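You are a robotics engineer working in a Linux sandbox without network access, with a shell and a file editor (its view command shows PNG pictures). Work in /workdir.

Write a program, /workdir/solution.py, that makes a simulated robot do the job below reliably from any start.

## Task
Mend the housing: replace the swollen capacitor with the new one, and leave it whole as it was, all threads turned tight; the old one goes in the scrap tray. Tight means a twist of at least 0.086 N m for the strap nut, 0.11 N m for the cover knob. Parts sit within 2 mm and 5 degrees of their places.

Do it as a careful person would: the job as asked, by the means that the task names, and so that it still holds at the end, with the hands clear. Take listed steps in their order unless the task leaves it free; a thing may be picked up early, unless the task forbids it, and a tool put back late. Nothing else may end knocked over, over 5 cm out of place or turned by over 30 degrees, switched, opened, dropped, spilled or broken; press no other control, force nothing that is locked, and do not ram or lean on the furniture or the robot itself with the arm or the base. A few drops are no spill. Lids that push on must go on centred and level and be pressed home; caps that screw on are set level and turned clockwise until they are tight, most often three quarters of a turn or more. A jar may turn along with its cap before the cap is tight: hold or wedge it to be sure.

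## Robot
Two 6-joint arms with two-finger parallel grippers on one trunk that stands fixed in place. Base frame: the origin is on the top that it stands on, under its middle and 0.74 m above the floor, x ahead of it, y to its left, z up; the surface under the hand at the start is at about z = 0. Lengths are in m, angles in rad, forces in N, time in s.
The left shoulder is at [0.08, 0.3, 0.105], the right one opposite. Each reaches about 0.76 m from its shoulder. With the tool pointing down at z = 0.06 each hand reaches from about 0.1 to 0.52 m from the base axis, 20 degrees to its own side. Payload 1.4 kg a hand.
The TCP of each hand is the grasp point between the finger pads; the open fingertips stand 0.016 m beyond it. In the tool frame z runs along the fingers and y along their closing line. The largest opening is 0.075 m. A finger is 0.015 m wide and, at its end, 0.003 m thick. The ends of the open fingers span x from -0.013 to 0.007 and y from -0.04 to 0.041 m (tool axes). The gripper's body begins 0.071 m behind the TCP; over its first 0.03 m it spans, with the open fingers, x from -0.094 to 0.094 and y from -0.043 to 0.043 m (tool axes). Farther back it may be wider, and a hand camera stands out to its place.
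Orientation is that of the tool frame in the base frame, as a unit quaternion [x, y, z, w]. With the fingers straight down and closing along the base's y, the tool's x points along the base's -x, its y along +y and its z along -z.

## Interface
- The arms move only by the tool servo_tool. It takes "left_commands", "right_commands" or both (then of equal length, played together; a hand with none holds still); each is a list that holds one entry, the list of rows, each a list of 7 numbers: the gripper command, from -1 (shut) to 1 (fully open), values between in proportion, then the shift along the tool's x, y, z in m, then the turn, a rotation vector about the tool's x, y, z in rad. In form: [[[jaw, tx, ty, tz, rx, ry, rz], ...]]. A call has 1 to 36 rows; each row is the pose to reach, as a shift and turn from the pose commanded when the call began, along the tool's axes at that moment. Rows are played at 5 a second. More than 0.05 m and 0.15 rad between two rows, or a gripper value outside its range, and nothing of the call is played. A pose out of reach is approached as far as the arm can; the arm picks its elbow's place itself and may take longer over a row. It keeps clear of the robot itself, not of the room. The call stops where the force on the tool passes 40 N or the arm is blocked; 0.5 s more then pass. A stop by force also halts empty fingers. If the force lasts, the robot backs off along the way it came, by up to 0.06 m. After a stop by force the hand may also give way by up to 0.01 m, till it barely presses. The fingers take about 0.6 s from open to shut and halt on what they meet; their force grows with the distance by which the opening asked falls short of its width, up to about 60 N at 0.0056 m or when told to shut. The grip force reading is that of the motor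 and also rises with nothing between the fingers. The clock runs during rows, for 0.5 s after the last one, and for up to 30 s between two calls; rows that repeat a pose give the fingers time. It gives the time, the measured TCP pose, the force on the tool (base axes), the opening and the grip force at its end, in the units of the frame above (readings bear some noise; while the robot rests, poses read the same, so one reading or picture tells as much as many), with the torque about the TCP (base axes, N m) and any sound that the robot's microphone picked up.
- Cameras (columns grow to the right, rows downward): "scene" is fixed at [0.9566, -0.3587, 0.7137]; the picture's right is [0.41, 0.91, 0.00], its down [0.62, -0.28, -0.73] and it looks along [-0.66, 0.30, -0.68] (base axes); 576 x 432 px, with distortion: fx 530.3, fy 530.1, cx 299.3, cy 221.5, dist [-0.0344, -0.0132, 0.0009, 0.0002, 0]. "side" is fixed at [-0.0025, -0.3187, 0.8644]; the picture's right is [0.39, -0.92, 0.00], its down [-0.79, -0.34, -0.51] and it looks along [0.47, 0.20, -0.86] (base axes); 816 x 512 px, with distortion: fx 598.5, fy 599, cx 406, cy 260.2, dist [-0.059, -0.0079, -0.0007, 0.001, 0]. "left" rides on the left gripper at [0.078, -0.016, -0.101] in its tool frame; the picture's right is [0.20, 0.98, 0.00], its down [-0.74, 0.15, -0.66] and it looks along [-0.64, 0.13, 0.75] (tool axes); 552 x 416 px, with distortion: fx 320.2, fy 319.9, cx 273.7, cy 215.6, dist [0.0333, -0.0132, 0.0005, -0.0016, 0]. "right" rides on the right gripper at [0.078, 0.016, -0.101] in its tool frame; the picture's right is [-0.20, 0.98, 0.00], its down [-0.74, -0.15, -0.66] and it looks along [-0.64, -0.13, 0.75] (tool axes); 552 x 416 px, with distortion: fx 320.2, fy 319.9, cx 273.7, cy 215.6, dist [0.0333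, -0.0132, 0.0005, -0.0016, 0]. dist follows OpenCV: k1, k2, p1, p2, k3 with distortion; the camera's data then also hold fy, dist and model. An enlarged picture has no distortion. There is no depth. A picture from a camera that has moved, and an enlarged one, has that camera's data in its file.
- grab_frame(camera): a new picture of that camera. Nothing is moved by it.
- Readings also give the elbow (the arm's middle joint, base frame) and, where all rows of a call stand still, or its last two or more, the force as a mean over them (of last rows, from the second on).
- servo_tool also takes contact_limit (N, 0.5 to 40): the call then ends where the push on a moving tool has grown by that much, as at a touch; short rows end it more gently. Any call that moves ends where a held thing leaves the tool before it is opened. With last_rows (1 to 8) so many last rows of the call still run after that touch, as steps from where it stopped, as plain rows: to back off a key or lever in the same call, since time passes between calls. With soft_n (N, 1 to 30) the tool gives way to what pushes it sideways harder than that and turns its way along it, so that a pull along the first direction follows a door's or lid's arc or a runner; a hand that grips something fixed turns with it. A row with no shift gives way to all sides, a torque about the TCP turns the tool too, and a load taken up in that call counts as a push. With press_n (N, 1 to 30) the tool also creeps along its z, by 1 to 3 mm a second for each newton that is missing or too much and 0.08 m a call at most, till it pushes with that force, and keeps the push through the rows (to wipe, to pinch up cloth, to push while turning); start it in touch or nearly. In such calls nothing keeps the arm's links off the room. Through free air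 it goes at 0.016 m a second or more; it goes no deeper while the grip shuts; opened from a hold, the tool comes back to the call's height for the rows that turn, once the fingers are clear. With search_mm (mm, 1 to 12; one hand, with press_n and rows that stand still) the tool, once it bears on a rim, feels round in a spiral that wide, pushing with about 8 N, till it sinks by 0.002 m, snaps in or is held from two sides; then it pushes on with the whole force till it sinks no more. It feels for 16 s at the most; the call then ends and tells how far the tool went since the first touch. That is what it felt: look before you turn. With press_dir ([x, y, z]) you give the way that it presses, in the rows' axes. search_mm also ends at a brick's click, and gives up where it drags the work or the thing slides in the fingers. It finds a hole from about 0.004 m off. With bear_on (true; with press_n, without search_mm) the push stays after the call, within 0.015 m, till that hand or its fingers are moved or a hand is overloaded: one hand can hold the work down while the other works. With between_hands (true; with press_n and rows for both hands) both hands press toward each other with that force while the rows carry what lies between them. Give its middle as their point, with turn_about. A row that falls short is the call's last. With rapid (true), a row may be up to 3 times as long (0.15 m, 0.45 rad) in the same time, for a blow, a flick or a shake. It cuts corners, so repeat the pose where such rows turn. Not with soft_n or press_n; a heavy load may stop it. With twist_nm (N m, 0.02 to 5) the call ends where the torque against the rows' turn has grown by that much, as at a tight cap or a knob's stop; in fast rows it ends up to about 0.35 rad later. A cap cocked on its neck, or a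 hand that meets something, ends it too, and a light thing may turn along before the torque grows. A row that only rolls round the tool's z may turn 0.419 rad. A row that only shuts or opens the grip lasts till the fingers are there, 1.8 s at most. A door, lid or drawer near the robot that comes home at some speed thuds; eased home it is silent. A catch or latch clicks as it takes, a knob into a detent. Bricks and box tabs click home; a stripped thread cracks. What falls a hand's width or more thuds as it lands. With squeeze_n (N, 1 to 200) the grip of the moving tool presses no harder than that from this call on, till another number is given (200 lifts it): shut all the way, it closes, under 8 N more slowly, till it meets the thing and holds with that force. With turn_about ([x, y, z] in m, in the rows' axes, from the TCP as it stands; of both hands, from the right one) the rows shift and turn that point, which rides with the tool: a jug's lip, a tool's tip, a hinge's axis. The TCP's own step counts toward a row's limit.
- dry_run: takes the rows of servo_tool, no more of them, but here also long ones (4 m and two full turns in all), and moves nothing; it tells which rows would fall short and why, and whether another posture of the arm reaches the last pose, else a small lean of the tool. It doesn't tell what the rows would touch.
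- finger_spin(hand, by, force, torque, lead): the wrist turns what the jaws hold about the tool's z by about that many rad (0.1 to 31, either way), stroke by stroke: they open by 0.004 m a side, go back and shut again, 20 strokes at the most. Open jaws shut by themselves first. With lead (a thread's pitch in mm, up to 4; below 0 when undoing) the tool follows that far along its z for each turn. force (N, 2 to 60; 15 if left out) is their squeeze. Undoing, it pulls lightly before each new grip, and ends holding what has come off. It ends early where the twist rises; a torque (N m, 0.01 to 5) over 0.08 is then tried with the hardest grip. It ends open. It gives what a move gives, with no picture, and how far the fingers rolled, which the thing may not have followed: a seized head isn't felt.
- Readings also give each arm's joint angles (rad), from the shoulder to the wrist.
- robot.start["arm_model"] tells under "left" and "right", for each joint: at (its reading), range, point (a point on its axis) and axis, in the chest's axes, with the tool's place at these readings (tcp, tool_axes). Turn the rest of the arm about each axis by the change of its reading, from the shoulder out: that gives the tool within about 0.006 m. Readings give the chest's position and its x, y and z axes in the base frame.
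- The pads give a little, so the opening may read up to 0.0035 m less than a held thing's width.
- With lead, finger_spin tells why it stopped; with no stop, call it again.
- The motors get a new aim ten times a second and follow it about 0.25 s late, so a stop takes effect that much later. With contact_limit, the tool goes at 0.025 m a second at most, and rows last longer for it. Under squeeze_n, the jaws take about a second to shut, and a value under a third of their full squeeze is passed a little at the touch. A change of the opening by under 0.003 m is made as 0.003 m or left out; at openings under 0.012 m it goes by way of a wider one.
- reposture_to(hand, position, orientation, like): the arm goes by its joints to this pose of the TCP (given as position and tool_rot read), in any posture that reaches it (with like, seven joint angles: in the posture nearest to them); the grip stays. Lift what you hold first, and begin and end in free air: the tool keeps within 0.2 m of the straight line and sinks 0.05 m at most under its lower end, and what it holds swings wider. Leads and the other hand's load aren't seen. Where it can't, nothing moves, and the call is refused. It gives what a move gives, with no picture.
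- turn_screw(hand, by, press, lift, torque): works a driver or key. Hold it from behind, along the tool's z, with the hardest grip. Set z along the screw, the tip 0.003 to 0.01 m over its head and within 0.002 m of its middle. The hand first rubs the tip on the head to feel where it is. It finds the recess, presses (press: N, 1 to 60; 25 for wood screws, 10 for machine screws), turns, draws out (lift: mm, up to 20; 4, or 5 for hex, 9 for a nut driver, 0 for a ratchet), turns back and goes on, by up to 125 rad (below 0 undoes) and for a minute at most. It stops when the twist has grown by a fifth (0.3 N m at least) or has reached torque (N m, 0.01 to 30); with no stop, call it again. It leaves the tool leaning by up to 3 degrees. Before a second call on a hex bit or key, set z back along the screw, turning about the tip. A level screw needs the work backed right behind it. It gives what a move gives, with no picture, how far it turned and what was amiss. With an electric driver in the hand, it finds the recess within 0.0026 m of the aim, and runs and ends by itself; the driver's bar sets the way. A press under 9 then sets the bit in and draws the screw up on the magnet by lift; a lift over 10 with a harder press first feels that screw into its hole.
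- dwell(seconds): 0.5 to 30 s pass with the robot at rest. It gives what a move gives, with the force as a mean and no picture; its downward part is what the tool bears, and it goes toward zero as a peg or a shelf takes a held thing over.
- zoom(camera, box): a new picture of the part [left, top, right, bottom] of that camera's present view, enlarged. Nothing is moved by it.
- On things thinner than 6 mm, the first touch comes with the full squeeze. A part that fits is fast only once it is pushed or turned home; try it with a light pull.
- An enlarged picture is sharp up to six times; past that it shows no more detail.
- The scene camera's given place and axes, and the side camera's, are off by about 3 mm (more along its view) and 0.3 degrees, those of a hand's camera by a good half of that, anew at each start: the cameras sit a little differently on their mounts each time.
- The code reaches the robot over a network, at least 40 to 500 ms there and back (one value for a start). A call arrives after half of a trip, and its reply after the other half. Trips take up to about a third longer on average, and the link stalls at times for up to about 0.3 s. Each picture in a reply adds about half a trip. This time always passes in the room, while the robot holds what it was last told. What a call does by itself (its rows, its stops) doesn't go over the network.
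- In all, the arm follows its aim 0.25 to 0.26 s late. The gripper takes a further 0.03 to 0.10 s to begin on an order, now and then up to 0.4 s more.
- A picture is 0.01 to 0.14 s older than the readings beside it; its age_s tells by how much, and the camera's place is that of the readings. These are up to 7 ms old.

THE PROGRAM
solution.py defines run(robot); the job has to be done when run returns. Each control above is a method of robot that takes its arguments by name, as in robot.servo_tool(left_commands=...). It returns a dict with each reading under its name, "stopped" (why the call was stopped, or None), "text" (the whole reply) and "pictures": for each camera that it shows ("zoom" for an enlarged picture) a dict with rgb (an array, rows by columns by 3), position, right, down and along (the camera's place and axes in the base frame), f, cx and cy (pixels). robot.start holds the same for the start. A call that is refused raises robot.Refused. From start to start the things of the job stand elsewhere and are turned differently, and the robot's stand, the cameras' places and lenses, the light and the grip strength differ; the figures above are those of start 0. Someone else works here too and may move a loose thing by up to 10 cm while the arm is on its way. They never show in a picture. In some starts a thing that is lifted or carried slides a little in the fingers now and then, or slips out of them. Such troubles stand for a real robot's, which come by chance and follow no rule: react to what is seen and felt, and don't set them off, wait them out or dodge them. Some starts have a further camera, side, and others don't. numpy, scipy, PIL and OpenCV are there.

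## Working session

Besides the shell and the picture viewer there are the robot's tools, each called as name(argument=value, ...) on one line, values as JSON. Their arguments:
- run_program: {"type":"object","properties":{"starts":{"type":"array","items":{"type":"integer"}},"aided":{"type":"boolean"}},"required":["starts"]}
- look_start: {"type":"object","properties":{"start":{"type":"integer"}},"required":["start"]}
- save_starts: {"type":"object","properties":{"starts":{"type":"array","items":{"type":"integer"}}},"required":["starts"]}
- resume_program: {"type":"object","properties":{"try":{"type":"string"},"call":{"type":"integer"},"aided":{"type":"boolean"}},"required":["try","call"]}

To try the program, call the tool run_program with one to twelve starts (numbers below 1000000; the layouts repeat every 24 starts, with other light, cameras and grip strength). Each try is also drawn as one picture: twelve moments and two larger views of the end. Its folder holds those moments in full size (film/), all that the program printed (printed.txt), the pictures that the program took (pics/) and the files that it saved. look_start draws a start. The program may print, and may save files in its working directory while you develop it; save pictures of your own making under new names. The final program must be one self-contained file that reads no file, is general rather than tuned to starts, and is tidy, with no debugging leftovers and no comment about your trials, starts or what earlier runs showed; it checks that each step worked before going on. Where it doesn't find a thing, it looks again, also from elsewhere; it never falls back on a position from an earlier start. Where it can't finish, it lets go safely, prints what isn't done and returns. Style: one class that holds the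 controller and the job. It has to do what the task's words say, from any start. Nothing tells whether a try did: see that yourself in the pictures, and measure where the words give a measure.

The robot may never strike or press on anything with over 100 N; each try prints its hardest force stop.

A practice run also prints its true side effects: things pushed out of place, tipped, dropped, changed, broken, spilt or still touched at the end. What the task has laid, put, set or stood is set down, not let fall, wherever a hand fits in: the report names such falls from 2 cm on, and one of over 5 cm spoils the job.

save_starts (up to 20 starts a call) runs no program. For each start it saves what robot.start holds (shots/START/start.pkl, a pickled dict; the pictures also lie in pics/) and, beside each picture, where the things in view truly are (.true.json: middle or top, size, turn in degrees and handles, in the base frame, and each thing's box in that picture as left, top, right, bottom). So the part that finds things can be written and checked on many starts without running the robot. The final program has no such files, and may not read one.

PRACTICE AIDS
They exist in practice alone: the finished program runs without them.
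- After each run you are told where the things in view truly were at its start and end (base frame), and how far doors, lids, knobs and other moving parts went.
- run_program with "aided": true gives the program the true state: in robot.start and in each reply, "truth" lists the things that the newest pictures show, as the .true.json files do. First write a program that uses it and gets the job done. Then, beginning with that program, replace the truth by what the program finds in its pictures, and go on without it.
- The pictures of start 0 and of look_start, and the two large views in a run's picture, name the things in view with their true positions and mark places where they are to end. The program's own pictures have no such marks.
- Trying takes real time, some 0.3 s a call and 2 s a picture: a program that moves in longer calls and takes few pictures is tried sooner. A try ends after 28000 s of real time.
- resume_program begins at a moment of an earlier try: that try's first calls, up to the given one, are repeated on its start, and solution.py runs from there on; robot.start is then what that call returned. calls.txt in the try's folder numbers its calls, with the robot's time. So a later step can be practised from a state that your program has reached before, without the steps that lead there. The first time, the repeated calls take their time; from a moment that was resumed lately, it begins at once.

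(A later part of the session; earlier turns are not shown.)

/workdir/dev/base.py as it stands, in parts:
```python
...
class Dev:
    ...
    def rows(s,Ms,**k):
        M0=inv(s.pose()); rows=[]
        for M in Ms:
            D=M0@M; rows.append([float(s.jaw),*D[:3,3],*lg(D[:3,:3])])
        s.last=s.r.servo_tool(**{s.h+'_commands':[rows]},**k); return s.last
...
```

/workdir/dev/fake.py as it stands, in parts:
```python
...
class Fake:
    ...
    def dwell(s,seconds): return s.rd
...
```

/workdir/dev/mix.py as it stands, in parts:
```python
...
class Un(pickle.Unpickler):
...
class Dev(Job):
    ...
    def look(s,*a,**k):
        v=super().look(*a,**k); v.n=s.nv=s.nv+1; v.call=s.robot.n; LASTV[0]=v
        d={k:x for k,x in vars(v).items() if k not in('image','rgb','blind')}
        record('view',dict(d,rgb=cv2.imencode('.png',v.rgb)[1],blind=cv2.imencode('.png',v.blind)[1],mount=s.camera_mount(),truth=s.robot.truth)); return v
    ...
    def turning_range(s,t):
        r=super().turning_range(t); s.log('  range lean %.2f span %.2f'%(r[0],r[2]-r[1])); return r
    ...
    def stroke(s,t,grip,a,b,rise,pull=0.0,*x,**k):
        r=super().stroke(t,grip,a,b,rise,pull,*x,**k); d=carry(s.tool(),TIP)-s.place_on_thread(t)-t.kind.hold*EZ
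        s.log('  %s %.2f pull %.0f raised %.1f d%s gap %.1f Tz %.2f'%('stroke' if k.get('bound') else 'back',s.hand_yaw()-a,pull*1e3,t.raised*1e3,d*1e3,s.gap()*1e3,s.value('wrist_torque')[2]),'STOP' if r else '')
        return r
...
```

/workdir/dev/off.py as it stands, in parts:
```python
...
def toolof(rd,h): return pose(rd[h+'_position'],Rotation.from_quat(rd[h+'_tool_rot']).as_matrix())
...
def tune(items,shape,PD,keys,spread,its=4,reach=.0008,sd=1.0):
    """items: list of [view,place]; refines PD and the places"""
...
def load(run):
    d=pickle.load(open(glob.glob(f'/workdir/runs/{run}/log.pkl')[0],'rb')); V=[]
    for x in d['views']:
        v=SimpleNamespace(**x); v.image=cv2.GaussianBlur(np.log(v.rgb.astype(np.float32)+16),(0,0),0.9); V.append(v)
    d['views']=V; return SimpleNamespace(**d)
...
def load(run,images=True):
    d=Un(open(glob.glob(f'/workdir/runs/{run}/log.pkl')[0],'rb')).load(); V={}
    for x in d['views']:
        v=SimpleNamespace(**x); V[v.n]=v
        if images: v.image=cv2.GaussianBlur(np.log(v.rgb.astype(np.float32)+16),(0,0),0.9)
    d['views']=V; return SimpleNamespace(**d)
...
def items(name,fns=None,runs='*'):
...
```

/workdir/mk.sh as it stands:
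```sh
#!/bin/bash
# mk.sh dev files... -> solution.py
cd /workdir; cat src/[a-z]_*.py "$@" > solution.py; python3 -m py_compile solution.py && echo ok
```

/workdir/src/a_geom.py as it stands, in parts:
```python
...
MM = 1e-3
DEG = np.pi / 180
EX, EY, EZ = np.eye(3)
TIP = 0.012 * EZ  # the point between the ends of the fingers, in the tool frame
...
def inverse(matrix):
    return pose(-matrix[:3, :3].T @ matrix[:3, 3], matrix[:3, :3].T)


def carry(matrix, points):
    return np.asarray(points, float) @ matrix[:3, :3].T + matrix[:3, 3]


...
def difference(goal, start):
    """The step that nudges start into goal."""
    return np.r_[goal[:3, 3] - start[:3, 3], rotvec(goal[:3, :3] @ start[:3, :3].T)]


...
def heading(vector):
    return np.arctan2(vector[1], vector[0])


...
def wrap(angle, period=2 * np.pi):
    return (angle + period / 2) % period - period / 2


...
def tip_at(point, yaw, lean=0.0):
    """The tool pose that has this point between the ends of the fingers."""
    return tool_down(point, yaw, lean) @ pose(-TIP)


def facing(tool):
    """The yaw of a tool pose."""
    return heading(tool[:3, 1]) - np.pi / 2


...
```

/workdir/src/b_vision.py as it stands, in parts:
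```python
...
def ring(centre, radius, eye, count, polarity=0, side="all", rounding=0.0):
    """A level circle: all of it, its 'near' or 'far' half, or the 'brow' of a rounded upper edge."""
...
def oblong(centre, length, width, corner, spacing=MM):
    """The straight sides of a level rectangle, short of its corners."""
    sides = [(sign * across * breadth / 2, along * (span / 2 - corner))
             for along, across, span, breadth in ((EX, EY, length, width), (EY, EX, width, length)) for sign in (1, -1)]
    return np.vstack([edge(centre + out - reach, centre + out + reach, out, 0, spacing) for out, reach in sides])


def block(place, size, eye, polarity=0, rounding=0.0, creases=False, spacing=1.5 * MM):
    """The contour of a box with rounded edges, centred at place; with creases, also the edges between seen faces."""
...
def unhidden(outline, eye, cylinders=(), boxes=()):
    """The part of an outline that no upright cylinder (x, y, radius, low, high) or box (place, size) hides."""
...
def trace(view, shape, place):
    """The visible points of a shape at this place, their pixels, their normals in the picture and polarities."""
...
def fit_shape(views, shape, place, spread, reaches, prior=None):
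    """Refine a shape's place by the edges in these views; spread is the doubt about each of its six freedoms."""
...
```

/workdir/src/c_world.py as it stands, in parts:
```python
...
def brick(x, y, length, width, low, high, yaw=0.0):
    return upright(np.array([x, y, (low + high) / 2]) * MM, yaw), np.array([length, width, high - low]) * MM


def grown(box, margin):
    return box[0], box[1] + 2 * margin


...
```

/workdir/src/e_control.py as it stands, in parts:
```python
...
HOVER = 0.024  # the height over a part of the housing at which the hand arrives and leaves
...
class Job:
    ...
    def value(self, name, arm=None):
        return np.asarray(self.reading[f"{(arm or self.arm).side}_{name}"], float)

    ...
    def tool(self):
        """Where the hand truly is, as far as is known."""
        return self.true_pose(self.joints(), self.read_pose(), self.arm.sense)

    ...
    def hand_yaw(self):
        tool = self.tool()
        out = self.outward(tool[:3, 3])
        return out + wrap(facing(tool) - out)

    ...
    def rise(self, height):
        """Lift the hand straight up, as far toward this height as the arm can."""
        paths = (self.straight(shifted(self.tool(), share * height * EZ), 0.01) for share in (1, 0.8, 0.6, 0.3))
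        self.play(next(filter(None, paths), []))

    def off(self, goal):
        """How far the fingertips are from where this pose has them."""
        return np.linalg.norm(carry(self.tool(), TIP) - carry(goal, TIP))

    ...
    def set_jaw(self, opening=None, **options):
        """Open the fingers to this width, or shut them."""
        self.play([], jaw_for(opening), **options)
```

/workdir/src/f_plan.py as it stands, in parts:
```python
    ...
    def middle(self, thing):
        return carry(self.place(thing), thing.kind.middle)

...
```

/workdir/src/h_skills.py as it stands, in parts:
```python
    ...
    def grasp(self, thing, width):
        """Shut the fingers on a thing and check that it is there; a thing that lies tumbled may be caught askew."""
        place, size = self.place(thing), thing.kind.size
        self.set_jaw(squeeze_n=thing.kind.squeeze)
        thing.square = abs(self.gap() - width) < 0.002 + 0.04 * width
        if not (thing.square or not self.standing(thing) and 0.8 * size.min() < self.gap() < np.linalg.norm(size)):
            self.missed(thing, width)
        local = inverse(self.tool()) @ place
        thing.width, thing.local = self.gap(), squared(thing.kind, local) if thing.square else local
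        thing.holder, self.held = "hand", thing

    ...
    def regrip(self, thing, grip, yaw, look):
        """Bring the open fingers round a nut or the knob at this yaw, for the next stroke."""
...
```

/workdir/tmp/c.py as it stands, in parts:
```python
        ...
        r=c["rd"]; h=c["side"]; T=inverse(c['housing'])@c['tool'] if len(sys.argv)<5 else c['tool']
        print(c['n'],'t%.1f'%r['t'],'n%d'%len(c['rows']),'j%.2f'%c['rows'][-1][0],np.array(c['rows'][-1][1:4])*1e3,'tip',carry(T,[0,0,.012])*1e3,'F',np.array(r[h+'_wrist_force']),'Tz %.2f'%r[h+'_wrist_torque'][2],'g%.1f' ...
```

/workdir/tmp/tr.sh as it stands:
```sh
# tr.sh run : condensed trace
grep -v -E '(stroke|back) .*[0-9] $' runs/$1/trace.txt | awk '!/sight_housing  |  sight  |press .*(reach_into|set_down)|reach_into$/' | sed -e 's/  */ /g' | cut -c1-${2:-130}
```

View /workdir/tmp/a.png

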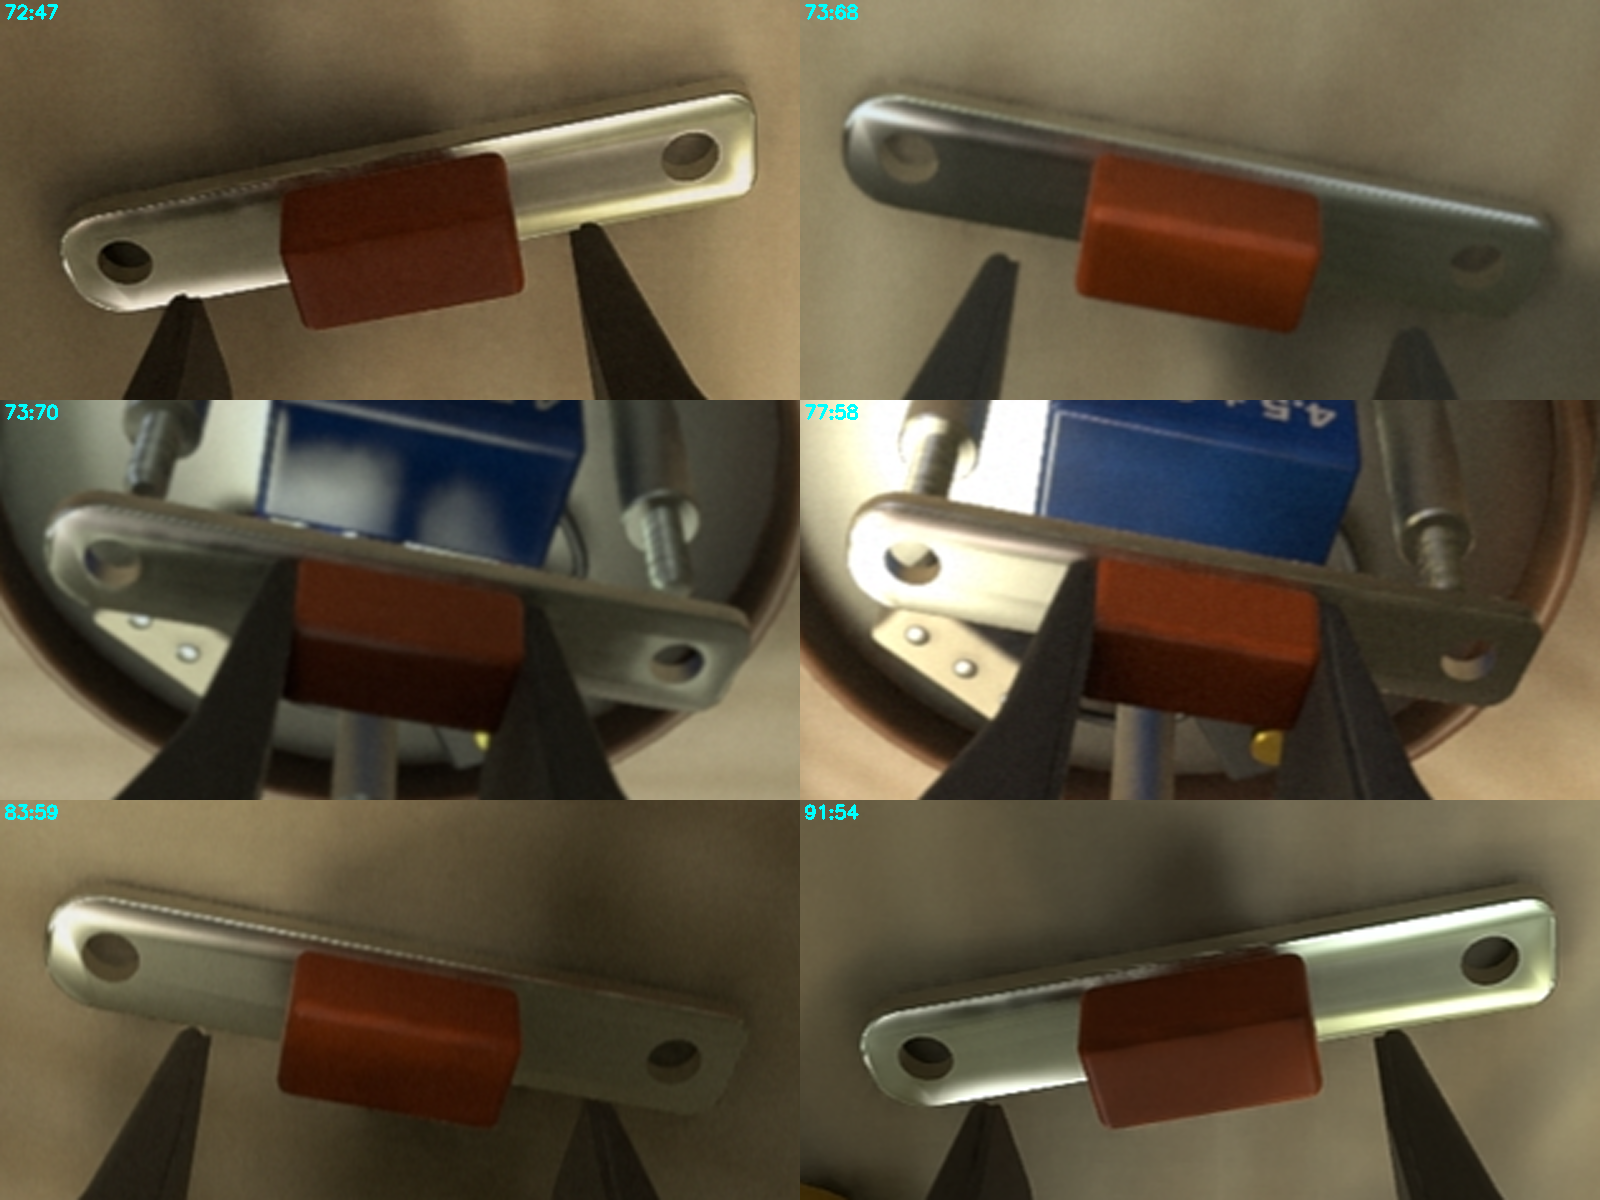

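```bash
cd /workdir; cat > tmp/t.py <<'E'
exec(open('dev/off.py').read())
I=items('strap')
good=[d for d in I if d.id in '72:46 72:47 72:49 73:67 73:68 73:70 73:85 73:86 73:87 73:91 73:92 73:94 77:55 77:56 77:58 83:58 83:59 83:61 91:53 91:54 91:56'.split()]
PD=dict(L=76,W=14,T=2.3,R=3,X=31.25,GL=23.7,GW=11.8,GH=13.6,GR=1)
def mk(mode):
    def shape(eye):
        p={k:v*MM for k,v in PD.items()}; G=brick(0,0,PD['GL'],PD['GW'],PD['T'],PD['GH'])
        holes=[ring((s*p['X'],0,p['T']),p['R'],eye,24) for s in(1,-1)]
        top=oblong(p['T']*EZ,p['L'],p['W'],4*MM,2*MM); far=top[((eye-top[:,:3])*top[:,6:9]).sum(1)<0]
        near=top[((eye-top[:,:3])*top[:,6:9]).sum(1)>0].copy(); near[:,2]=0
        pl={'top':[top],'far':[far],'contour':[far,near],'none':[]}[mode]
        plate=unhidden(np.vstack(pl+holes),eye,boxes=[grown(G,.4*MM)])
        return np.vstack([plate,block(*G,eye,0,p['GR'],spacing=MM)])
    return shape
for mode in('top','far','contour','none'):
    sh=mk(mode); S=[];D=[]
    for d in good:
        f=fit_shape([d.view],sh,d.prior if d.fn=='sight_held' else d.after,np.r_[2*MM,2*MM,MM,.003,.003,.03],np.array([2.5,1.5,1,.7])*MM); S.append(f.support); D.append(difference(f.place,d.prior)[5]/DEG); d.f=f
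    print(mode,np.round(S,2),'\n   yaw',np.round(D,1))
sh=mk('far'); its=[[d.view,fit_shape([d.view],sh,d.f.place,np.r_[2*MM,2*MM,MM,.003,.003,.03],np.array([1,.7])*MM).place] for d in good]
PD0=dict(PD)
class W(dict): pass
def sh2(eye): return sh(eye)
import copy
# tune works in its own units: scale
tune.__defaults__=(4,.0008,0.5)
tune(its,sh,PD,list(PD),np.r_[2*MM,2*MM,2*MM,.005,.005,.03])
E
python3 tmp/t.py
```

```text
top [0.99 0.97 0.94 0.77 0.66 0.92 0.82 0.8  0.75 0.88 0.83 0.94 0.87 0.82 0.76 0.98 0.86 0.67 0.97 0.96 0.95] 
   yaw [ 0.3  0.2  0.2 -0.4  0.1 -0.4  0.3  0.1  0.  -0.5  0.  -0.1 -0.5  0.2 -0.3 -0.1  0.3  2.   0.2 -0.2  0.2]
far [0.98 0.97 1.   0.91 0.83 0.78 0.91 0.91 0.63 0.92 0.88 0.94 0.9  0.87 0.87 0.99 0.84 0.67 0.96 0.96 0.99] 
   yaw [ 0.3  0.2  0.2 -0.5 -0.3 -0.5  0.2 -0.1 -1.3 -0.4  0.3 -0.1 -0.5 -0.1 -0.3 -0.1  0.1  2.   0.2 -0.2  0.1]
contour [0.97 0.93 1.   0.75 0.76 0.92 0.79 0.91 0.81 0.89 0.82 0.85 0.81 0.81 0.77 0.95 0.91 0.66 0.95 0.95 0.97] 
   yaw [ 0.2  0.2  0.2 -0.8 -0.4 -0.4  0.1 -0.3 -0.5 -0.4  0.  -0.1 -0.4  0.1 -0.1 -0.1  0.2  1.9  0.2 -0.2  0.1]
none [1.   1.   0.99 0.73 0.71 0.75 0.94 0.83 0.7  0.96 0.94 0.82 0.88 0.78 0.84 0.96 0.83 0.66 1.   1.   0.99] 
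   yaw [ 0.3  0.2  0.2 -0.4 -0.  -0.5  0.3 -0.1 -1.4 -0.4  0.2 -0.2 -0.4 -0.5 -0.2 -0.2  0.1  2.   0.2 -0.2  0.2]
median gap 0.128 {'L': 76.01, 'W': 13.65, 'T': 2.37, 'R': 2.96, 'X': 31.31, 'GL': 23.73, 'GW': 11.37, 'GH': 13.47, 'GR': 0.83}
median gap 0.068 {'L': 76.02, 'W': 13.51, 'T': 2.43, 'R': 2.95, 'X': 31.33, 'GL': 23.8, 'GW': 11.53, 'GH': 13.43, 'GR': 1.07}
median gap 0.058 {'L': 76.04, 'W': 13.46, 'T': 2.45, 'R': 2.95, 'X': 31.33, 'GL': 23.83, 'GW': 11.63, 'GH': 13.42, 'GR': 1.19}
median gap 0.056 {'L': 76.06, 'W': 13.45, 'T': 2.47, 'R': 2.95, 'X': 31.33, 'GL': 23.84, 'GW': 11.66, 'GH': 13.43, 'GR': 1.22}
sd {'L': 0.22, 'W': 0.07, 'T': 0.31, 'R': 0.01, 'X': 0.09, 'GL': 0.08, 'GW': 0.19, 'GH': 0.3, 'GR': 0.22}
```

```bash
cd /workdir; python3 - <<'E'
import re,glob,numpy as np
for f in sorted(glob.glob('runs/03[23]_*/trace.txt')):
    prev=''
    for l in open(f):
        if 'grasp' in l or 'STEP' in l: prev='first'
        m=re.search(r'sight_held +(\w* ?)(new capacitor|old capacitor|strap|cover|knob|nut \d) d\[(.*?)\] r\[(.*?)\] sup (\S+)',l)
        if m:
            d=np.array(m[3].split(),float); r=np.array(m[4].split(),float)
            if prev and (np.abs(d).max()>2.2 or np.abs(r).max()>3.5 or float(m[5])<0.75): print(f[5:16],l.split()[0],m[1],m[2],d,r,m[5],l.split()[-1])
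            prev=''
E
bash tmp/tr.sh 033_start83 170 | awk '$1>=380 && $1<=560' | grep -v -E 'range lean' | head -60
```

```text
032_start1/ 102  knob [-1.3  0.1 -2.8] [-0.  -1.4  0. ] 1.00 v22
032_start1/ 254  strap [-0.3  0.1 -1. ] [-0.  -5.3  0.1] 0.97 v40
032_start1/ 298  old capacitor [-2.6  0.2 -1. ] [-0.3 -0.7  0.2] 1.00 v44
032_start11 36  new capacitor [ 0.4  0.4 -2.3] [-0.1  0.8  0.2] 1.00 v10
032_start11 208  nut 1 [ 1.9  0.3 -3.1] [ 0.1  1.5 -0. ] 1.00 v38
032_start17 42 False  new capacitor [0. 0. 0.] [0. 0. 0.] 0.55 v10
032_start17 192  nut 1 [-0.1 -0.1 -3.6] [-0.   0.3  0. ] 1.00 v33
032_start17 280  old capacitor [-2.1  0.   2.6] [-0.  -4.3  0. ] 1.00 v43
032_start17 325  strap [ 1.5 -0.4  0.9] [-0.1 14.6  0.1] 0.87 v53
032_start19 54 False  new capacitor [0. 0. 0.] [0. 0. 0.] 0.50 v12
032_start19 192  nut 1 [ 1.4  0.1 -2.8] [-0.   1.3  0. ] 0.94 v32
032_start20 83  knob [ 3.4  0.  -1.5] [-0. -1.  0.] 0.97 v17
032_start20 315  new capacitor [ 2.3 -0.1  1.1] [ 0.1  2.1 -0.2] 1.00 v50
032_start20 565  cover [ 2.3  0.1 -0.1] [-0.1  1.2  0. ] 0.91 v90
032_start3/ 31 False  new capacitor [0. 0. 0.] [0. 0. 0.] 0.44 v11
032_start3/ 112  knob [-0.8 -0.1 -3.9] [-0.  1.  0.] 1.00 v24
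032_start3/ 130  cover [ 1.1 -0.1  2.3] [ 0.1  0.5 -0. ] 0.91 v26
032_start6/ 81  new capacitor [-4.9 -0.4 13.1] [ 0.5 -4.9  0.5] 0.98 v15
032_start6/ 121  new capacitor [ 1.5 -0.1  0.7] [ 0.1  4.2 -0.2] 1.00 v25
032_start7/ 40  new capacitor [-4.1 -0.3  0.3] [  1.4 -10.5  -1.2] 0.92 v10
032_start7/ 113  knob [-0.9  0.1 -2.5] [ 0.   0.1 -0. ] 1.00 v22
032_start7/ 193  nut 1 [-3.5  0.1 -1.1] [ 0.1 -1.9 -0. ] 0.87 v33
032_start7/ 243  nut 2 [-1.2  0.1 -3.4] [-0.   0.9  0. ] 0.91 v38
032_start7/ 302  new capacitor [ 0.4  0.  -0.6] [ 0.   4.9 -0. ] 0.90 v47
033_start72 89  knob [ 0.1 -0.1 -3.3] [ 0.  -1.6 -0. ] 0.87 v17
033_start73 107  knob [ 3.   0.2 -1.9] [-0.  -1.2  0. ] 0.94 v22
033_start73 350  new capacitor [-0.1  0.7 -4.1] [-0.6  5.4  0.8] 1.00 v52
033_start73 397  new capacitor [ 0.3  0.5 -4.1] [-0.3  6.4  0.4] 1.00 v60
033_start73 442  strap [-0.6 -0.   0.6] [-3.7  0.4 -2. ] 0.93 v70
033_start73 576  strap [-2.8 -0.2 15.7] [ 0.2 40.2 -0.2] 0.96 v87
033_start77 108  knob [ 2.2  0.1 -2.7] [-0.  -1.5  0. ] 0.88 v23
033_start77 379  strap [ 0.6  0.2 -1.2] [-0.1  0.9  0.1] 0.73 v58
033_start77 557  cover [ 1.8 -0.1 -1.1] [ 0.1  1.8 -0. ] 0.72 v84
033_start83 134  knob [ 0.4  0.1 -3.4] [-0.  -1.7  0. ] 0.90 v28
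033_start91 45  new capacitor [ 2.1 -0.1  1.6] [-6.6 -0.   7. ] 0.99 v10
033_start91 65  new capacitor [ 4.4 -0.1  1.5] [ 0.5  7.8 -1.1] 1.00 v15
033_start91 124  knob [ 0.1 -0.1 -2.6] [-0.  -1.9  0. ] 0.90 v23
033_start91 260  nut 2 [3.1 0.1 0.9] [ 0.1  1.2 -0. ] 0.94 v39
033_start91 318  new capacitor [-2.7 -0.   2.1] [ 0.  -5.7 -0. ] 0.91 v48
380 755 sight_held strap d[-0.8 0.3 -1.5] r[-0.2 1.2 0.1] sup 0.85 n124 v61
385 762 press 3 -> 0.8 off [1.2 0.6] F [ 1. -0.7 3.8] rests
385 762 release strap housing [ 0. -31.2 55.3] tilt 0
390 765 sight_seated h 1.3 tilt 1.9 strap d[ 0.1 -0. 0. ] r[ 0. 0. -0.] sup 0.83 n160 v63 err[-0. -2. -1.]
390 765 == STEP 12 fit the nut 2 real 573
399 780 grasp nut 2 lean 7 r 391
400 782 gap 17.0/17.0
404 789 sight_held nut 2 d[-1.4 0.2 0. ] r[-0. 1.5 0. ] sup 0.93 n54 v67
409 796 press 3 -> 0.4 off [-0. -0.3] F [-0.2 0. 2.4] rests
410 801 call stopped in row 14 (left hand): the held thing left the tool; the comma F [ 0.4 0.9 -0.1]
410 801 !! Mishap a move was cut short: stopped in row 14 (left hand): the held thing left the tool; the com @ put_on>start_thread>seat>rests>stroke>stroke>play>command>c
411 803 call stopped in row 1 (left hand): the held thing left the tool; the comman F [-0.5 0.8 -0.4]
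480 945 stroke -0.09 pull 0 raised 0.7 d[0.9 0. 1.5] gap 15.8 Tz -0.26 STOP
484 950 stroke -0.15 pull 0 raised 0.7 d[ 0.5 -0.1 0.3] gap 15.8 Tz -0.05 STOP
488 952 sight_seated h 0.2 tilt 1.8 nut 2 d[-0.1 0.1 0. ] r[ 0. 0. -0.2] sup 0.79 n97 v76 err[-1. -3. -0.]
488 952 == STEP 13 fit the nut 1 real 685
491 958 sight False nut 1 d[0. 0. 0.] r[0. 0. 0.] sup 0.00 n0 v77 err[ 4. -5. -1.]
491 958 !! Mishap the nut 1 is not where it was @ put_on>fetch>pick
497 964 make_out nut 1 d[0.7 1.2 2.9] r[0. 0. 0.] sup 0.91 n97 v80 err[ 5. -4. 2.]
497 964 spot nut 1 d[0.7 1.2 2.9] r[0. 0. 0.] err[ 5. -4. 2.]
506 980 grasp nut 1 lean 12 r 331
507 982 gap 16.8/17.0
511 988 sight_held nut 1 d[ 0.5 -0. 0.2] r[-0. 1. 0.] sup 0.88 n52 v84
516 995 press 3 -> 0.6 off [ 0.1 -0.1] F [-1.4 1.7 1.9] rests
517 999 release nut 1 housing [-31.2 -31.2 57.6] tilt 0
556 1110 stroke -0.46 pull 0 raised 0.3 d[ 0.9 -0.3 -0.2] gap 15.8 Tz -0.03 STOP
559 1114 stroke -0.02 pull 0 raised 0.2 d[-0.2 -0.1 -0.8] gap 17.0 Tz -0.03 STOP
```

```bash
cd /workdir; python3 - <<'E'
import re,glob,numpy as np
for f in sorted(glob.glob('runs/033_*/trace.txt')):
    step=0; rows={}
    for l in open(f):
        if 'STEP' in l: step=int(l.split()[4])
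        m=re.search(r'stroke (\S+) pull (\S+) raised (\S+) .*gap (\S+) Tz (\S+) ?(STOP)?',l)
        if m and step>=12: rows.setdefault(step,[]).append('%s'%m[5][:].replace('0.','.')+('[%s r%s g%s]'%(m[1],m[3],m[4]) if m[6] else ''))
    for k,v in rows.items(): print(f[14:16],k,len(v),' '.join(v[-10:]))
E
```

```text
72 12 12 .06 .01 .03 .03 .05 .06 .03 .06 -.07[-2.91 r0.6 g15.8] -.04[-0.02 r0.3 g16.5]
72 13 12 .00 .03 .04 .01 .05 .02 .10 .05 -.15[-2.95 r0.6 g15.8] .03[-0.03 r0.3 g16.3]
72 15 13 .07 .06 .05 .07 .01 .05 .02 .04 -.07[-1.79 r0.2 g23.7] -.18[-0.02 r0.0 g24.1]
73 12 14 .02 .05 .08 .07 .07 .06 .06 .14 -.05[-0.26 r0.3 g15.6] .00[-0.27 r0.3 g15.6]
73 13 14 .04 .05 .00 .03 .06 .03 .05 .10 -.04[-0.30 r0.3 g15.6] -.19[-0.33 r0.3 g15.6]
73 15 13 .05 .05 .09 .05 .01 .03 .05 .03 -.12[-1.48 r0.2 g24.1] -.12[-0.03 r0.0 g24.1]
77 12 14 .09 -.01 .05 .06 .04 .06 .07 .09 -.01[-2.49 r0.6 g16.6] .03[-0.03 r0.3 g15.9]
77 13 19 .05 .06 .07 .07 .05 .05 .04 .02 -.10[-0.53 r0.3 g15.9] -.11[-0.04 r0.3 g16.6]
77 15 12 .03 -.02 -.02 .10 .05 .02 .02 .07 -.12[-1.53 r0.2 g23.7] -.18[-0.03 r0.0 g23.7]
83 12 14 .08 .06 .09 .06 .04 .09 .18 .01 -.26[-0.09 r0.7 g15.8] -.05[-0.15 r0.7 g15.8]
83 13 14 .07 .00 .07 .05 -.04 .01 .03 .04 -.03[-0.46 r0.3 g15.8] -.03[-0.02 r0.2 g17.0]
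83 15 16 .07 .07 .07 .04 .00 .04 .01 .07 -.08[-1.33 r0.3 g23.7] -.11[-0.25 r0.0 g23.7]
91 12 14 .06 .06 .03 .10 .04 .04 .01 .08 -.01[-0.29 r0.3 g15.8] -.10[-0.27 r0.3 g15.8]
91 13 14 .04 .02 .02 .05 .05 .06 .04 .07 -.06[-0.26 r0.3 g15.8] -.05[-0.26 r0.3 g15.8]
91 15 12 .07 .01 .08 .08 .05 .06 .01 -.05[-2.05 r0.9 g23.8] -.03[-2.85 r0.5 g23.8] -.10[-0.03 r0.0 g24.1]
```

```bash
cd /workdir; cat > tmp/t.py <<'E'
exec(open('dev/off.py').read())
for run in ('72','77','83','91'):
    R=load('033_start'+run,False); out=[]
    for c in R.calls:
        if c['o'].get('squeeze_n') and len(c['rows'])>5:
            rd=c['rd']; h=c['side']; T=np.array(rd[h+'_wrist_torque']); z=toolof(rd,h)[:3,2]
            out.append('%.2f/%d%s'%(T@z,round(c['lead'][5]*1e3),'S' if rd['stopped'] else ''))
            if rd['stopped']: last=rd['stopped']
    print(run,' '.join(out[-42:]).replace('0.','.'))
print(last)
E
python3 tmp/t.py
```

```text
72 .05/-12 .00/-16 .05/-11 .02/-7 .00/-13 -.00/-14 .02/-10 .02/-7 -.04/11 -.03/11 -.00/8 -.01/10 -.03/13 -.03/8 -.04/5 -.00/5 -.06/10 .08/0S .02/0S .03/3 -.00/7 -.04/7 -.04/9 -.02/14 -.06/11 .00/11 -.11/7 -.06/14 .12/0S -.03/0S .02/12 -.01/10 -.06/6 -.09/9 -.05/9 -.08/13 .04/18 -.06/16 -.05/9 -.04/7 .04/0S .17/0S
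77 .02/-11 -.06/-6 -.02/-8 -.07/-4 .02/-10 -.04/-16 -.06/-12 -.05/-12 -.06/-14 -.08/-14 -.09/-16 .01/0S .00/0S -.06/-11 -.01/-11 -.03/-13 -.08/-14 -.02/-18 -.01/-10 -.06/-11 -.04/-10 -.05/-12 -.06/-13 -.07/-14 -.08/-13 -.04/-20 -.04/-16 -.01/-16 -.02/-14 .07/0S .10/0S -.03/-9 .00/-13 .06/-8 .04/-11 -.09/-16 -.03/-5 .02/-14 -.06/-16 -.02/-7 .05/0S .20/0S
83 -.04/-4 -.06/-8 -.08/-10 -.04/-10 -.06/-11 -.04/-12 -.10/-13 -.04/-3 -.02/-6 -.10/-10 -.18/-17 -.01/-2 .26/0S .04/0S -.00/-14 .03/-10 -.03/-9 -.06/-10 .02/-12 -.08/-5 -.00/-9 .07/-3 .01/-9 -.01/-9 -.04/-13 .03/0S .03/0S -.06/-9 -.03/-11 -.05/-6 -.03/-8 -.00/-8 -.06/-9 -.06/-14 -.07/-8 -.02/-17 .01/0 -.03/-5 -.03/-12 -.02/-17 .09/0S .11/0S
91 -.02/-6 -.00/-9 -.01/-6 -.00/-1 -.07/16 .00/5 .01/8 -.02/10 -.06/15 -.02/7 -.05/14 -.04/10 -.01/12 .04/5 -.10/14 .04/0S .11/0S -.02/11 -.02/7 -.09/10 -.02/14 -.03/6 -.02/11 -.07/7 -.06/9 -.07/14 -.05/18 -.04/18 .06/0S .05/0S -.05/9 -.05/11 -.02/12 -.08/16 -.10/12 -.02/14 -.03/15 -.02/12 -.00/0S .06/7 .03/0S .12/0S
stopped in row 4 (right hand): the torque grew by the amount asked; the commanded pose is now the measured one
```

```bash
cd /workdir; cat > dev/exp17.py <<'E'
CASES=[('033_start72',16,['knob']),('033_start83',14,['nut 1','nut 2']),('033_start77',14,['nut 2','nut 1'])]
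def run(robot):
    for r,step,names in CASES:
        d=Un(gzip.open('/workdir/runs/%s/%d.ck'%(r,step),'rb')).load()
        if abs(d['reading']['t']-robot.start['t'])<8: break
    j=Dev(robot,(r,step))
    for name in names:
        t=j.things[name]; k=t.kind; lean,first,last=j.turning_range(t); grip=tip_at(k.hold*EZ,0,lean)
        def yaw():
            j.look(j.tool()[:3,3],0.03); m=j.middle(t); c=[x for n,x in j.robot.truth.items() if name.split()[0] in n and 'centre' in x]
            x=min(c,key=lambda x:np.linalg.norm(m-x['centre'])); return x['yaw']
        for rep in range(2):
            j.regrip(t,grip,last,True); y0=yaw(); j.set_jaw(squeeze_n=40); a=j.hand_yaw(); out=[]
            for i in range(9 if rep==0 else 1):
                w=0.09 if rep==0 else 0.6
                j.stroke(t,grip,a-w*i,a-w*(i+1),0,bound=True,step=0.1)
                T=[j.value('wrist_torque')@j.tool()[:3,2]]
                for _ in range(1 if rep==0 else 4): j.reading=j.robot.dwell(seconds=0.5); T.append(j.value('wrist_torque')@j.tool()[:3,2])
                out.append('h%.0f n%.0f T%s L%.0f'%((a-j.hand_yaw())/DEG,wrap(y0-yaw(),360),np.round(np.array(T)*100).astype(int).tolist(),j.arm.lead[5]*1e3))
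            j.set_jaw(k.opening)
            print(name,' | '.join(out),'after',wrap(y0-yaw(),360))
        j.rise(HOVER)
E
./mk.sh dev/mix.py dev/exp17.py; grep -h -E 'STEP 16' runs/033_start72/trace.txt; grep -h 'STEP 14' runs/033_start{83,77}/trace.txt
```

```text
ok
588 1036 == STEP 16 clear the hands real 773
563 1116 == STEP 14 fit the cover real 804
544 1059 == STEP 14 fit the cover real 700
```

resume_program(try="033_start83", call=563, aided=true)

```text
start 83: the program ran to its end; ended at 1228 s after 110 calls; force stops 0; side effects: none; picture: runs/034_start83/film.png
truly, at the start (base frame, m): brown switch housing middle [0.22, -0.014, 0.049], turned -82.0 degrees; housing cover middle [0.22, -0.014, 0.052], turned -82.0 degrees; new capacitor middle [0.278, -0.196, 0.021], turned 25.0 degrees; cover knob middle [0.22, -0.014, 0.097], turned -82.0 degrees; scrap top [0.248, 0.389, 0.004], turned -89.0 degrees; scrap tray middle [0.248, 0.389, 0.015], turned -89.0 degrees; spares board middle [0.232, -0.196, 0.01], turned -93.0 degrees; switch housing leaflet middle [0.445, 0.042, 0.133], turned -85.0 degrees; teal t-shirt middle [0.26, -0.621, 0.002], its own corners (two of the hem, then the upper outer ends) [[0.078, -0.881, 0.002], [0.442, -0.881, 0.003], [0.534, -0.494, 0.003], [-0.014, -0.494, 0.003]], the middle of its top edge [0.26, -0.397, 0.002], 100% lying open
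truly, at the end (base frame, m): brown switch housing middle [0.219, -0.014, 0.049], turned -82.0 degrees; capacitor strap middle [0.189, -0.018, 0.062], turned -82.0 degrees; housing cover middle [0.222, 0.141, 0.036], turned -63.0 degrees; new capacitor middle [0.188, -0.018, 0.037], turned -83.0 degrees; strap nut middle [0.184, 0.013, 0.064], turned -52.0 degrees; strap nut middle [0.192, -0.049, 0.064], turned 15.0 degrees; cover knob middle [0.1, -0.055, 0.009], turned -126.0 degrees; swollen capacitor middle [0.249, 0.386, 0.023], turned -64.0 degrees; scrap top [0.248, 0.389, 0.004], turned -89.0 degrees; spares board middle [0.232, -0.196, 0.01], turned -93.0 degrees; switch housing leaflet middle [0.445, 0.042, 0.133], turned -85.0 degrees; teal t-shirt middle [0.26, -0.621, 0.002], its own corners (two of the hem, then the upper outer ends) [[0.078, -0.881, 0.002], [0.442, -0.881, 0.003], [0.534, -0.494, 0.003], [-0.014, -0.494, 0.003]], the middle of its top edge [0.26, -0.397, 0.002], 100% lying open
nut 1 h4 n1 T[-10, -11] L-20 | h10 n1 T[-13, -7] L-18 | h15 n1 T[-3, -1] L-11 | h21 n1 T[1, 0] L-4 | h26 n1 T[5, -1] L-4 | h30 n2 T[-17, -10] L-24 | h35 n6 T[-23, -10] L-28 | h40 n9 T[-23, -22] L-42 | h44 n13 T[-33, -21] L-48 after 13.0
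nut 1 h34 n0 T[1, 1, 2, 0, 0] L-8 after 0.0
nut 2 h5 n-1 T[-4, -2] L-9 | h9 n0 T[-17, -16] L-28 | h14 n2 T[-36, -24] L-33 | h18 n5 T[-21, -18] L-45 | h23 n5 T[-27, -15] L-44 | h28 n6 T[-19, -18] L-51 | h34 n6 T[-15, -16] L-46 | h39 n6 T[-15, -15] L-43 | h45 n6 T[-9, -5] L-35 after 6.0
nut 2 h33 n1 T[-22, -17, -16, -13, -12] L-28 after 1.0
```

resume_program(try="033_start72", call=588, aided=true)

```text
start 72: the program ran to its end; ended at 1079 s after 56 calls; force stops 0; side effects: none; picture: runs/035_start72/film.png
truly, at the start (base frame, m): brown switch housing middle [0.392, -0.092, 0.049], turned -34.0 degrees; housing cover middle [0.392, -0.092, 0.052], turned -34.0 degrees; new capacitor middle [0.641, -0.089, 0.021], turned -41.0 degrees; cover knob middle [0.392, -0.092, 0.097], turned -34.0 degrees; scrap top [0.198, -0.075, 0.004], turned 10.0 degrees; switch housing leaflet middle [0.487, 0.143, 0.133], turned -5.0 degrees; scrap tray middle [0.198, -0.075, 0.015], turned 10.0 degrees; spares board middle [0.686, -0.095, 0.01], turned 22.0 degrees
truly, at the end (base frame, m): brown switch housing middle [0.391, -0.092, 0.049], turned -34.0 degrees; housing cover middle [0.392, -0.092, 0.052], turned -35.0 degrees; new capacitor middle [0.374, -0.118, 0.037], turned -34.0 degrees; cover knob middle [0.391, -0.092, 0.097], turned 58.0 degrees; swollen capacitor middle [0.197, -0.079, 0.023], turned -31.0 degrees; scrap top [0.198, -0.075, 0.004], turned 10.0 degrees; switch housing leaflet middle [0.487, 0.143, 0.133], turned -5.0 degrees; scrap tray middle [0.198, -0.075, 0.015], turned 10.0 degrees; spares board middle [0.686, -0.095, 0.01], turned 22.0 degrees; motor cover board middle [0.14, 0.07, -0.198], turned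 0.0 degrees
knob h4 n1 T[-19, -10] L24 | h10 n1 T[-12, -2] L16 | h14 n3 T[-15, -16] L30 | h19 n7 T[-32, -27] L43 | h23 n10 T[-35, -29] L54 | h28 n12 T[-39, -37] L64 | h33 n12 T[-35, -25] L54 | h39 n12 T[-29, -18] L47 | h44 n12 T[-23, -14] L46 after 12.0
knob h32 n1 T[-36, -31, -33, -28, -24] L46 after 1.0
```

```bash
cd /workdir; cat > tmp/t.py <<'E'
exec(open('dev/off.py').read())
def show(run,a,b):
    R=load(run,False)
    for c in R.calls:
        if a<=c['n']<=b:
            rd=c['rd']; h=c['side']; T=np.array(rd[h+'_wrist_torque']); z=toolof(rd,h)[:3,2]
            tip=carry(inverse(c['housing'])@c['tool'],TIP)*1e3
            print(c['n'],'t%.1f'%rd['t'],'rows',len(c['rows']),'j%.2f'%c['rows'][-1][0],c['o'],'gap %.1f'%(rd[h+'_finger_gap']*1e3),'G',rd[h+'_grip_force'],'T %.2f'%(T@z),'F',rd[h+'_wrist_force'],'tip',tip.round(1),'yaw %.0f'%((facing(c['tool'])-heading(c['housing'][:3,0]))/DEG),'S' if rd['stopped'] else '')
show('034_start83',563,625); print(); show('033_start83',548,560)
E
python3 tmp/t.py | cut -c1-190; ls runs/034_start83/pics | head -20 | tr '\n' ' '
```

```text
564 t1119.1 rows 1 j-0.36 {} gap 23.8 G 0.1 T -0.03 F [-0.2, 0.8, -1.0] tip [-30.3 -31.1  94.2] yaw 91 
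565 t1120.1 rows 1 j-0.36 {} gap 23.8 G 0.2 T 0.01 F [0.3, -0.1, 0.7] tip [-31.4 -31.2  91.2] yaw 93 
567 t1121.7 rows 1 j-0.36 {} gap 23.8 G 0.0 T -0.00 F [0.4, -2.0, 1.3] tip [-32.9 -31.8  79.6] yaw 93 
568 t1122.6 rows 1 j-0.36 {} gap 23.8 G 0.1 T -0.01 F [-1.7, 1.0, -0.9] tip [-31.5 -31.5  79.9] yaw 93 
569 t1123.6 rows 1 j-0.36 {} gap 23.8 G 0.0 T -0.05 F [-0.6, 1.9, -1.6] tip [-30.4 -31.5  81.5] yaw 92 
570 t1124.9 rows 3 j-0.36 {} gap 23.8 G 0.1 T -0.00 F [-0.2, -1.0, 1.7] tip [-31.  -30.9  66.5] yaw 92 
571 t1125.9 rows 1 j-0.36 {} gap 23.8 G 0.0 T -0.01 F [0.1, -0.5, 0.4] tip [-31.8 -31.1  65.6] yaw 92 
572 t1126.9 rows 1 j-0.36 {} gap 23.8 G 0.1 T -0.04 F [0.3, -0.3, -0.5] tip [-31.5 -31.1  67.2] yaw 92 
574 t1129.1 rows 1 j-1.00 {'squeeze_n': 40} gap 16.8 G 32.2 T -0.04 F [0.3, 2.0, -0.6] tip [-30.9 -31.2  68. ] yaw 92 
575 t1130.1 rows 1 j-1.00 {} gap 17.0 G 32.6 T -0.10 F [-0.4, 0.5, 0.4] tip [-30.9 -31.3  68. ] yaw 88 
578 t1132.7 rows 1 j-1.00 {} gap 16.8 G 32.1 T -0.14 F [0.9, 0.7, 0.4] tip [-31.  -30.8  68. ] yaw 83 
581 t1135.3 rows 1 j-1.00 {} gap 16.6 G 31.4 T -0.04 F [0.2, -1.8, 0.8] tip [-31.  -30.6  67.9] yaw 77 
584 t1137.9 rows 1 j-1.00 {} gap 16.3 G 29.4 T 0.00 F [-0.1, -1.9, 1.0] tip [-31.  -30.9  67.8] yaw 72 
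587 t1141.0 rows 1 j-1.00 {} gap 15.8 G 31.4 T 0.04 F [1.4, -1.5, 2.1] tip [-31.3 -31.1  67.7] yaw 67 
590 t1143.6 rows 1 j-1.00 {} gap 15.8 G 31.0 T -0.17 F [0.1, -0.6, 1.1] tip [-31.2 -31.2  67.7] yaw 63 
593 t1146.2 rows 1 j-1.00 {} gap 15.8 G 31.2 T -0.24 F [0.1, -1.6, 2.0] tip [-31.3 -31.1  67.7] yaw 58 
596 t1148.8 rows 1 j-1.00 {} gap 15.8 G 32.1 T -0.24 F [-0.3, -0.8, 1.1] tip [-31.3 -31.2  67.6] yaw 53 
599 t1151.4 rows 1 j-1.00 {} gap 16.0 G 32.4 T -0.35 F [-0.4, -0.9, 1.0] tip [-31.1 -31.1  67.5] yaw 49 
603 t1155.5 rows 1 j-0.36 {} gap 24.0 G 0.0 T -0.02 F [-0.6, -0.3, 1.8] tip [-31.7 -30.8  67.3] yaw 47 
605 t1157.4 rows 4 j-0.36 {'rapid': True} gap 24.0 G 0.1 T 0.04 F [0.4, -1.0, -0.5] tip [-28.2 -32.1  69. ] yaw 91 
607 t1159.0 rows 1 j-0.36 {} gap 24.0 G 0.1 T 0.02 F [0.3, -0.6, 1.3] tip [-30.8 -31.   66.9] yaw 92 
609 t1161.0 rows 1 j-1.00 {'squeeze_n': 40} gap 16.0 G 32.3 T -0.09 F [-0.5, 0.1, 0.9] tip [-31.4 -31.2  66.7] yaw 93 
610 t1163.5 rows 6 j-1.00 {} gap 16.3 G 29.0 T 0.01 F [1.2, -0.1, -0.2] tip [-31.6 -30.9  66.6] yaw 59 
616 t1170.0 rows 1 j-0.36 {} gap 24.2 G 0.0 T -0.05 F [0.6, -0.6, -0.1] tip [-32.3 -30.8  66.4] yaw 59 
618 t1171.8 rows 3 j-0.36 {} gap 24.2 G 0.0 T 0.00 F [-0.7, 2.7, -1.5] tip [-32.4 -31.3  91.6] yaw 59 
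619 t1173.9 rows 1 j-0.36 {} gap 24.2 G 0.1 T -0.03 F [-0.5, 0.0, -0.5] tip [-32.3 -31.   92. ] yaw 59 
620 t1176.4 rows 7 j-0.36 {} gap 24.2 G 0.1 T 0.05 F [2.2, -2.2, 0.5] tip [ 29.5 -32.3  92.6] yaw 89 
622 t1178.1 rows 2 j-0.36 {} gap 24.2 G 0.0 T 0.03 F [-1.9, 4.7, -1.9] tip [ 29.4 -32.8  78.2] yaw 90 
623 t1179.1 rows 1 j-0.36 {} gap 24.2 G 0.1 T 0.03 F [1.4, -3.1, 0.5] tip [ 33.3 -30.9  82.4] yaw 89 
624 t1180.0 rows 1 j-0.36 {} gap 24.2 G 0.1 T -0.02 F [0.0, -1.5, 0.9] tip [ 30.7 -31.6  79.1] yaw 90 
625 t1181.4 rows 3 j-0.36 {} gap 24.2 G 0.0 T 0.01 F [-0.2, 1.2, 0.7] tip [ 30.3 -31.8  67. ] yaw 90 

548 t1084.8 rows 13 j-0.36 {'rapid': True} gap 24.2 G 0.0 T 0.04 F [1.2, -0.8, -0.3] tip [-31.7 -31.8  67.4] yaw 92 
550 t1086.3 rows 1 j-0.36 {} gap 24.2 G 0.0 T 0.01 F [0.1, -2.1, 0.6] tip [-30.2 -29.2  67.7] yaw 93 
551 t1090.3 rows 13 j-1.00 {'rapid': True, 'squeeze_n': 20} gap 16.2 G 16.3 T -0.01 F [1.2, -1.2, 0.3] tip [-30.8 -31.9  67.4] yaw -88 
552 t1093.7 rows 13 j-0.36 {'rapid': True} gap 24.2 G 0.1 T 0.00 F [-0.1, 0.2, 0.3] tip [-31.8 -32.2  67.5] yaw 92 
553 t1094.7 rows 1 j-0.36 {} gap 24.2 G 0.1 T 0.05 F [-0.3, 0.3, 0.4] tip [-31.  -30.9  67.5] yaw 92 
554 t1103.1 rows 25 j-1.00 {'squeeze_n': 40, 'twist_nm': 0.13} gap 15.8 G 32.4 T -0.04 F [-2.3, 2.7, -0.1] tip [-31.  -31.2  66.9] yaw -87 
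555 t1106.7 rows 13 j-0.36 {'rapid': True} gap 23.8 G 0.1 T 0.04 F [-0.4, 0.6, -0.1] tip [-31.8 -30.6  67.3] yaw 92 
556 t1109.7 rows 25 j-1.00 {'squeeze_n': 40, 'twist_nm': 0.13} gap 15.8 G 31.4 T 0.03 F [0.0, 1.2, 0.3] tip [-30.8 -30.4  67.1] yaw 66 S
557 t1111.1 rows 3 j-0.36 {'rapid': True} gap 23.8 G 0.0 T 0.07 F [-0.3, 0.8, 0.3] tip [-30.6 -31.9  67. ] yaw 93 
558 t1112.1 rows 1 j-0.36 {} gap 23.8 G 0.0 T 0.01 F [0.6, -0.4, 0.1] tip [-31.9 -31.   66.8] yaw 93 
559 t1113.9 rows 36 j-1.00 {'squeeze_n': 40, 'twist_nm': 0.13} gap 17.0 G 32.5 T 0.03 F [0.1, 0.6, 0.6] tip [-31.2 -31.5  66.4] yaw 91 S
560 t1115.1 rows 1 j-0.36 {} gap 23.8 G 0.1 T 0.09 F [0.6, 0.0, -0.5] tip [-31.3 -31.4  66.4] yaw 91 
618_zoom.json 618_zoom.png 621_zoom.json 621_zoom.png 628_zoom.json 628_zoom.png 632_zoom.json 632_zoom.png 635_zoom.json 635_zoom.png 638_zoom.json 638_zoom.png 641_zoom.json 641_zoom.png 644_zoom.json 644_zoom.png 647_zoom.json 647_zoom.png 650_zoom.json 650_zoom.png 
```

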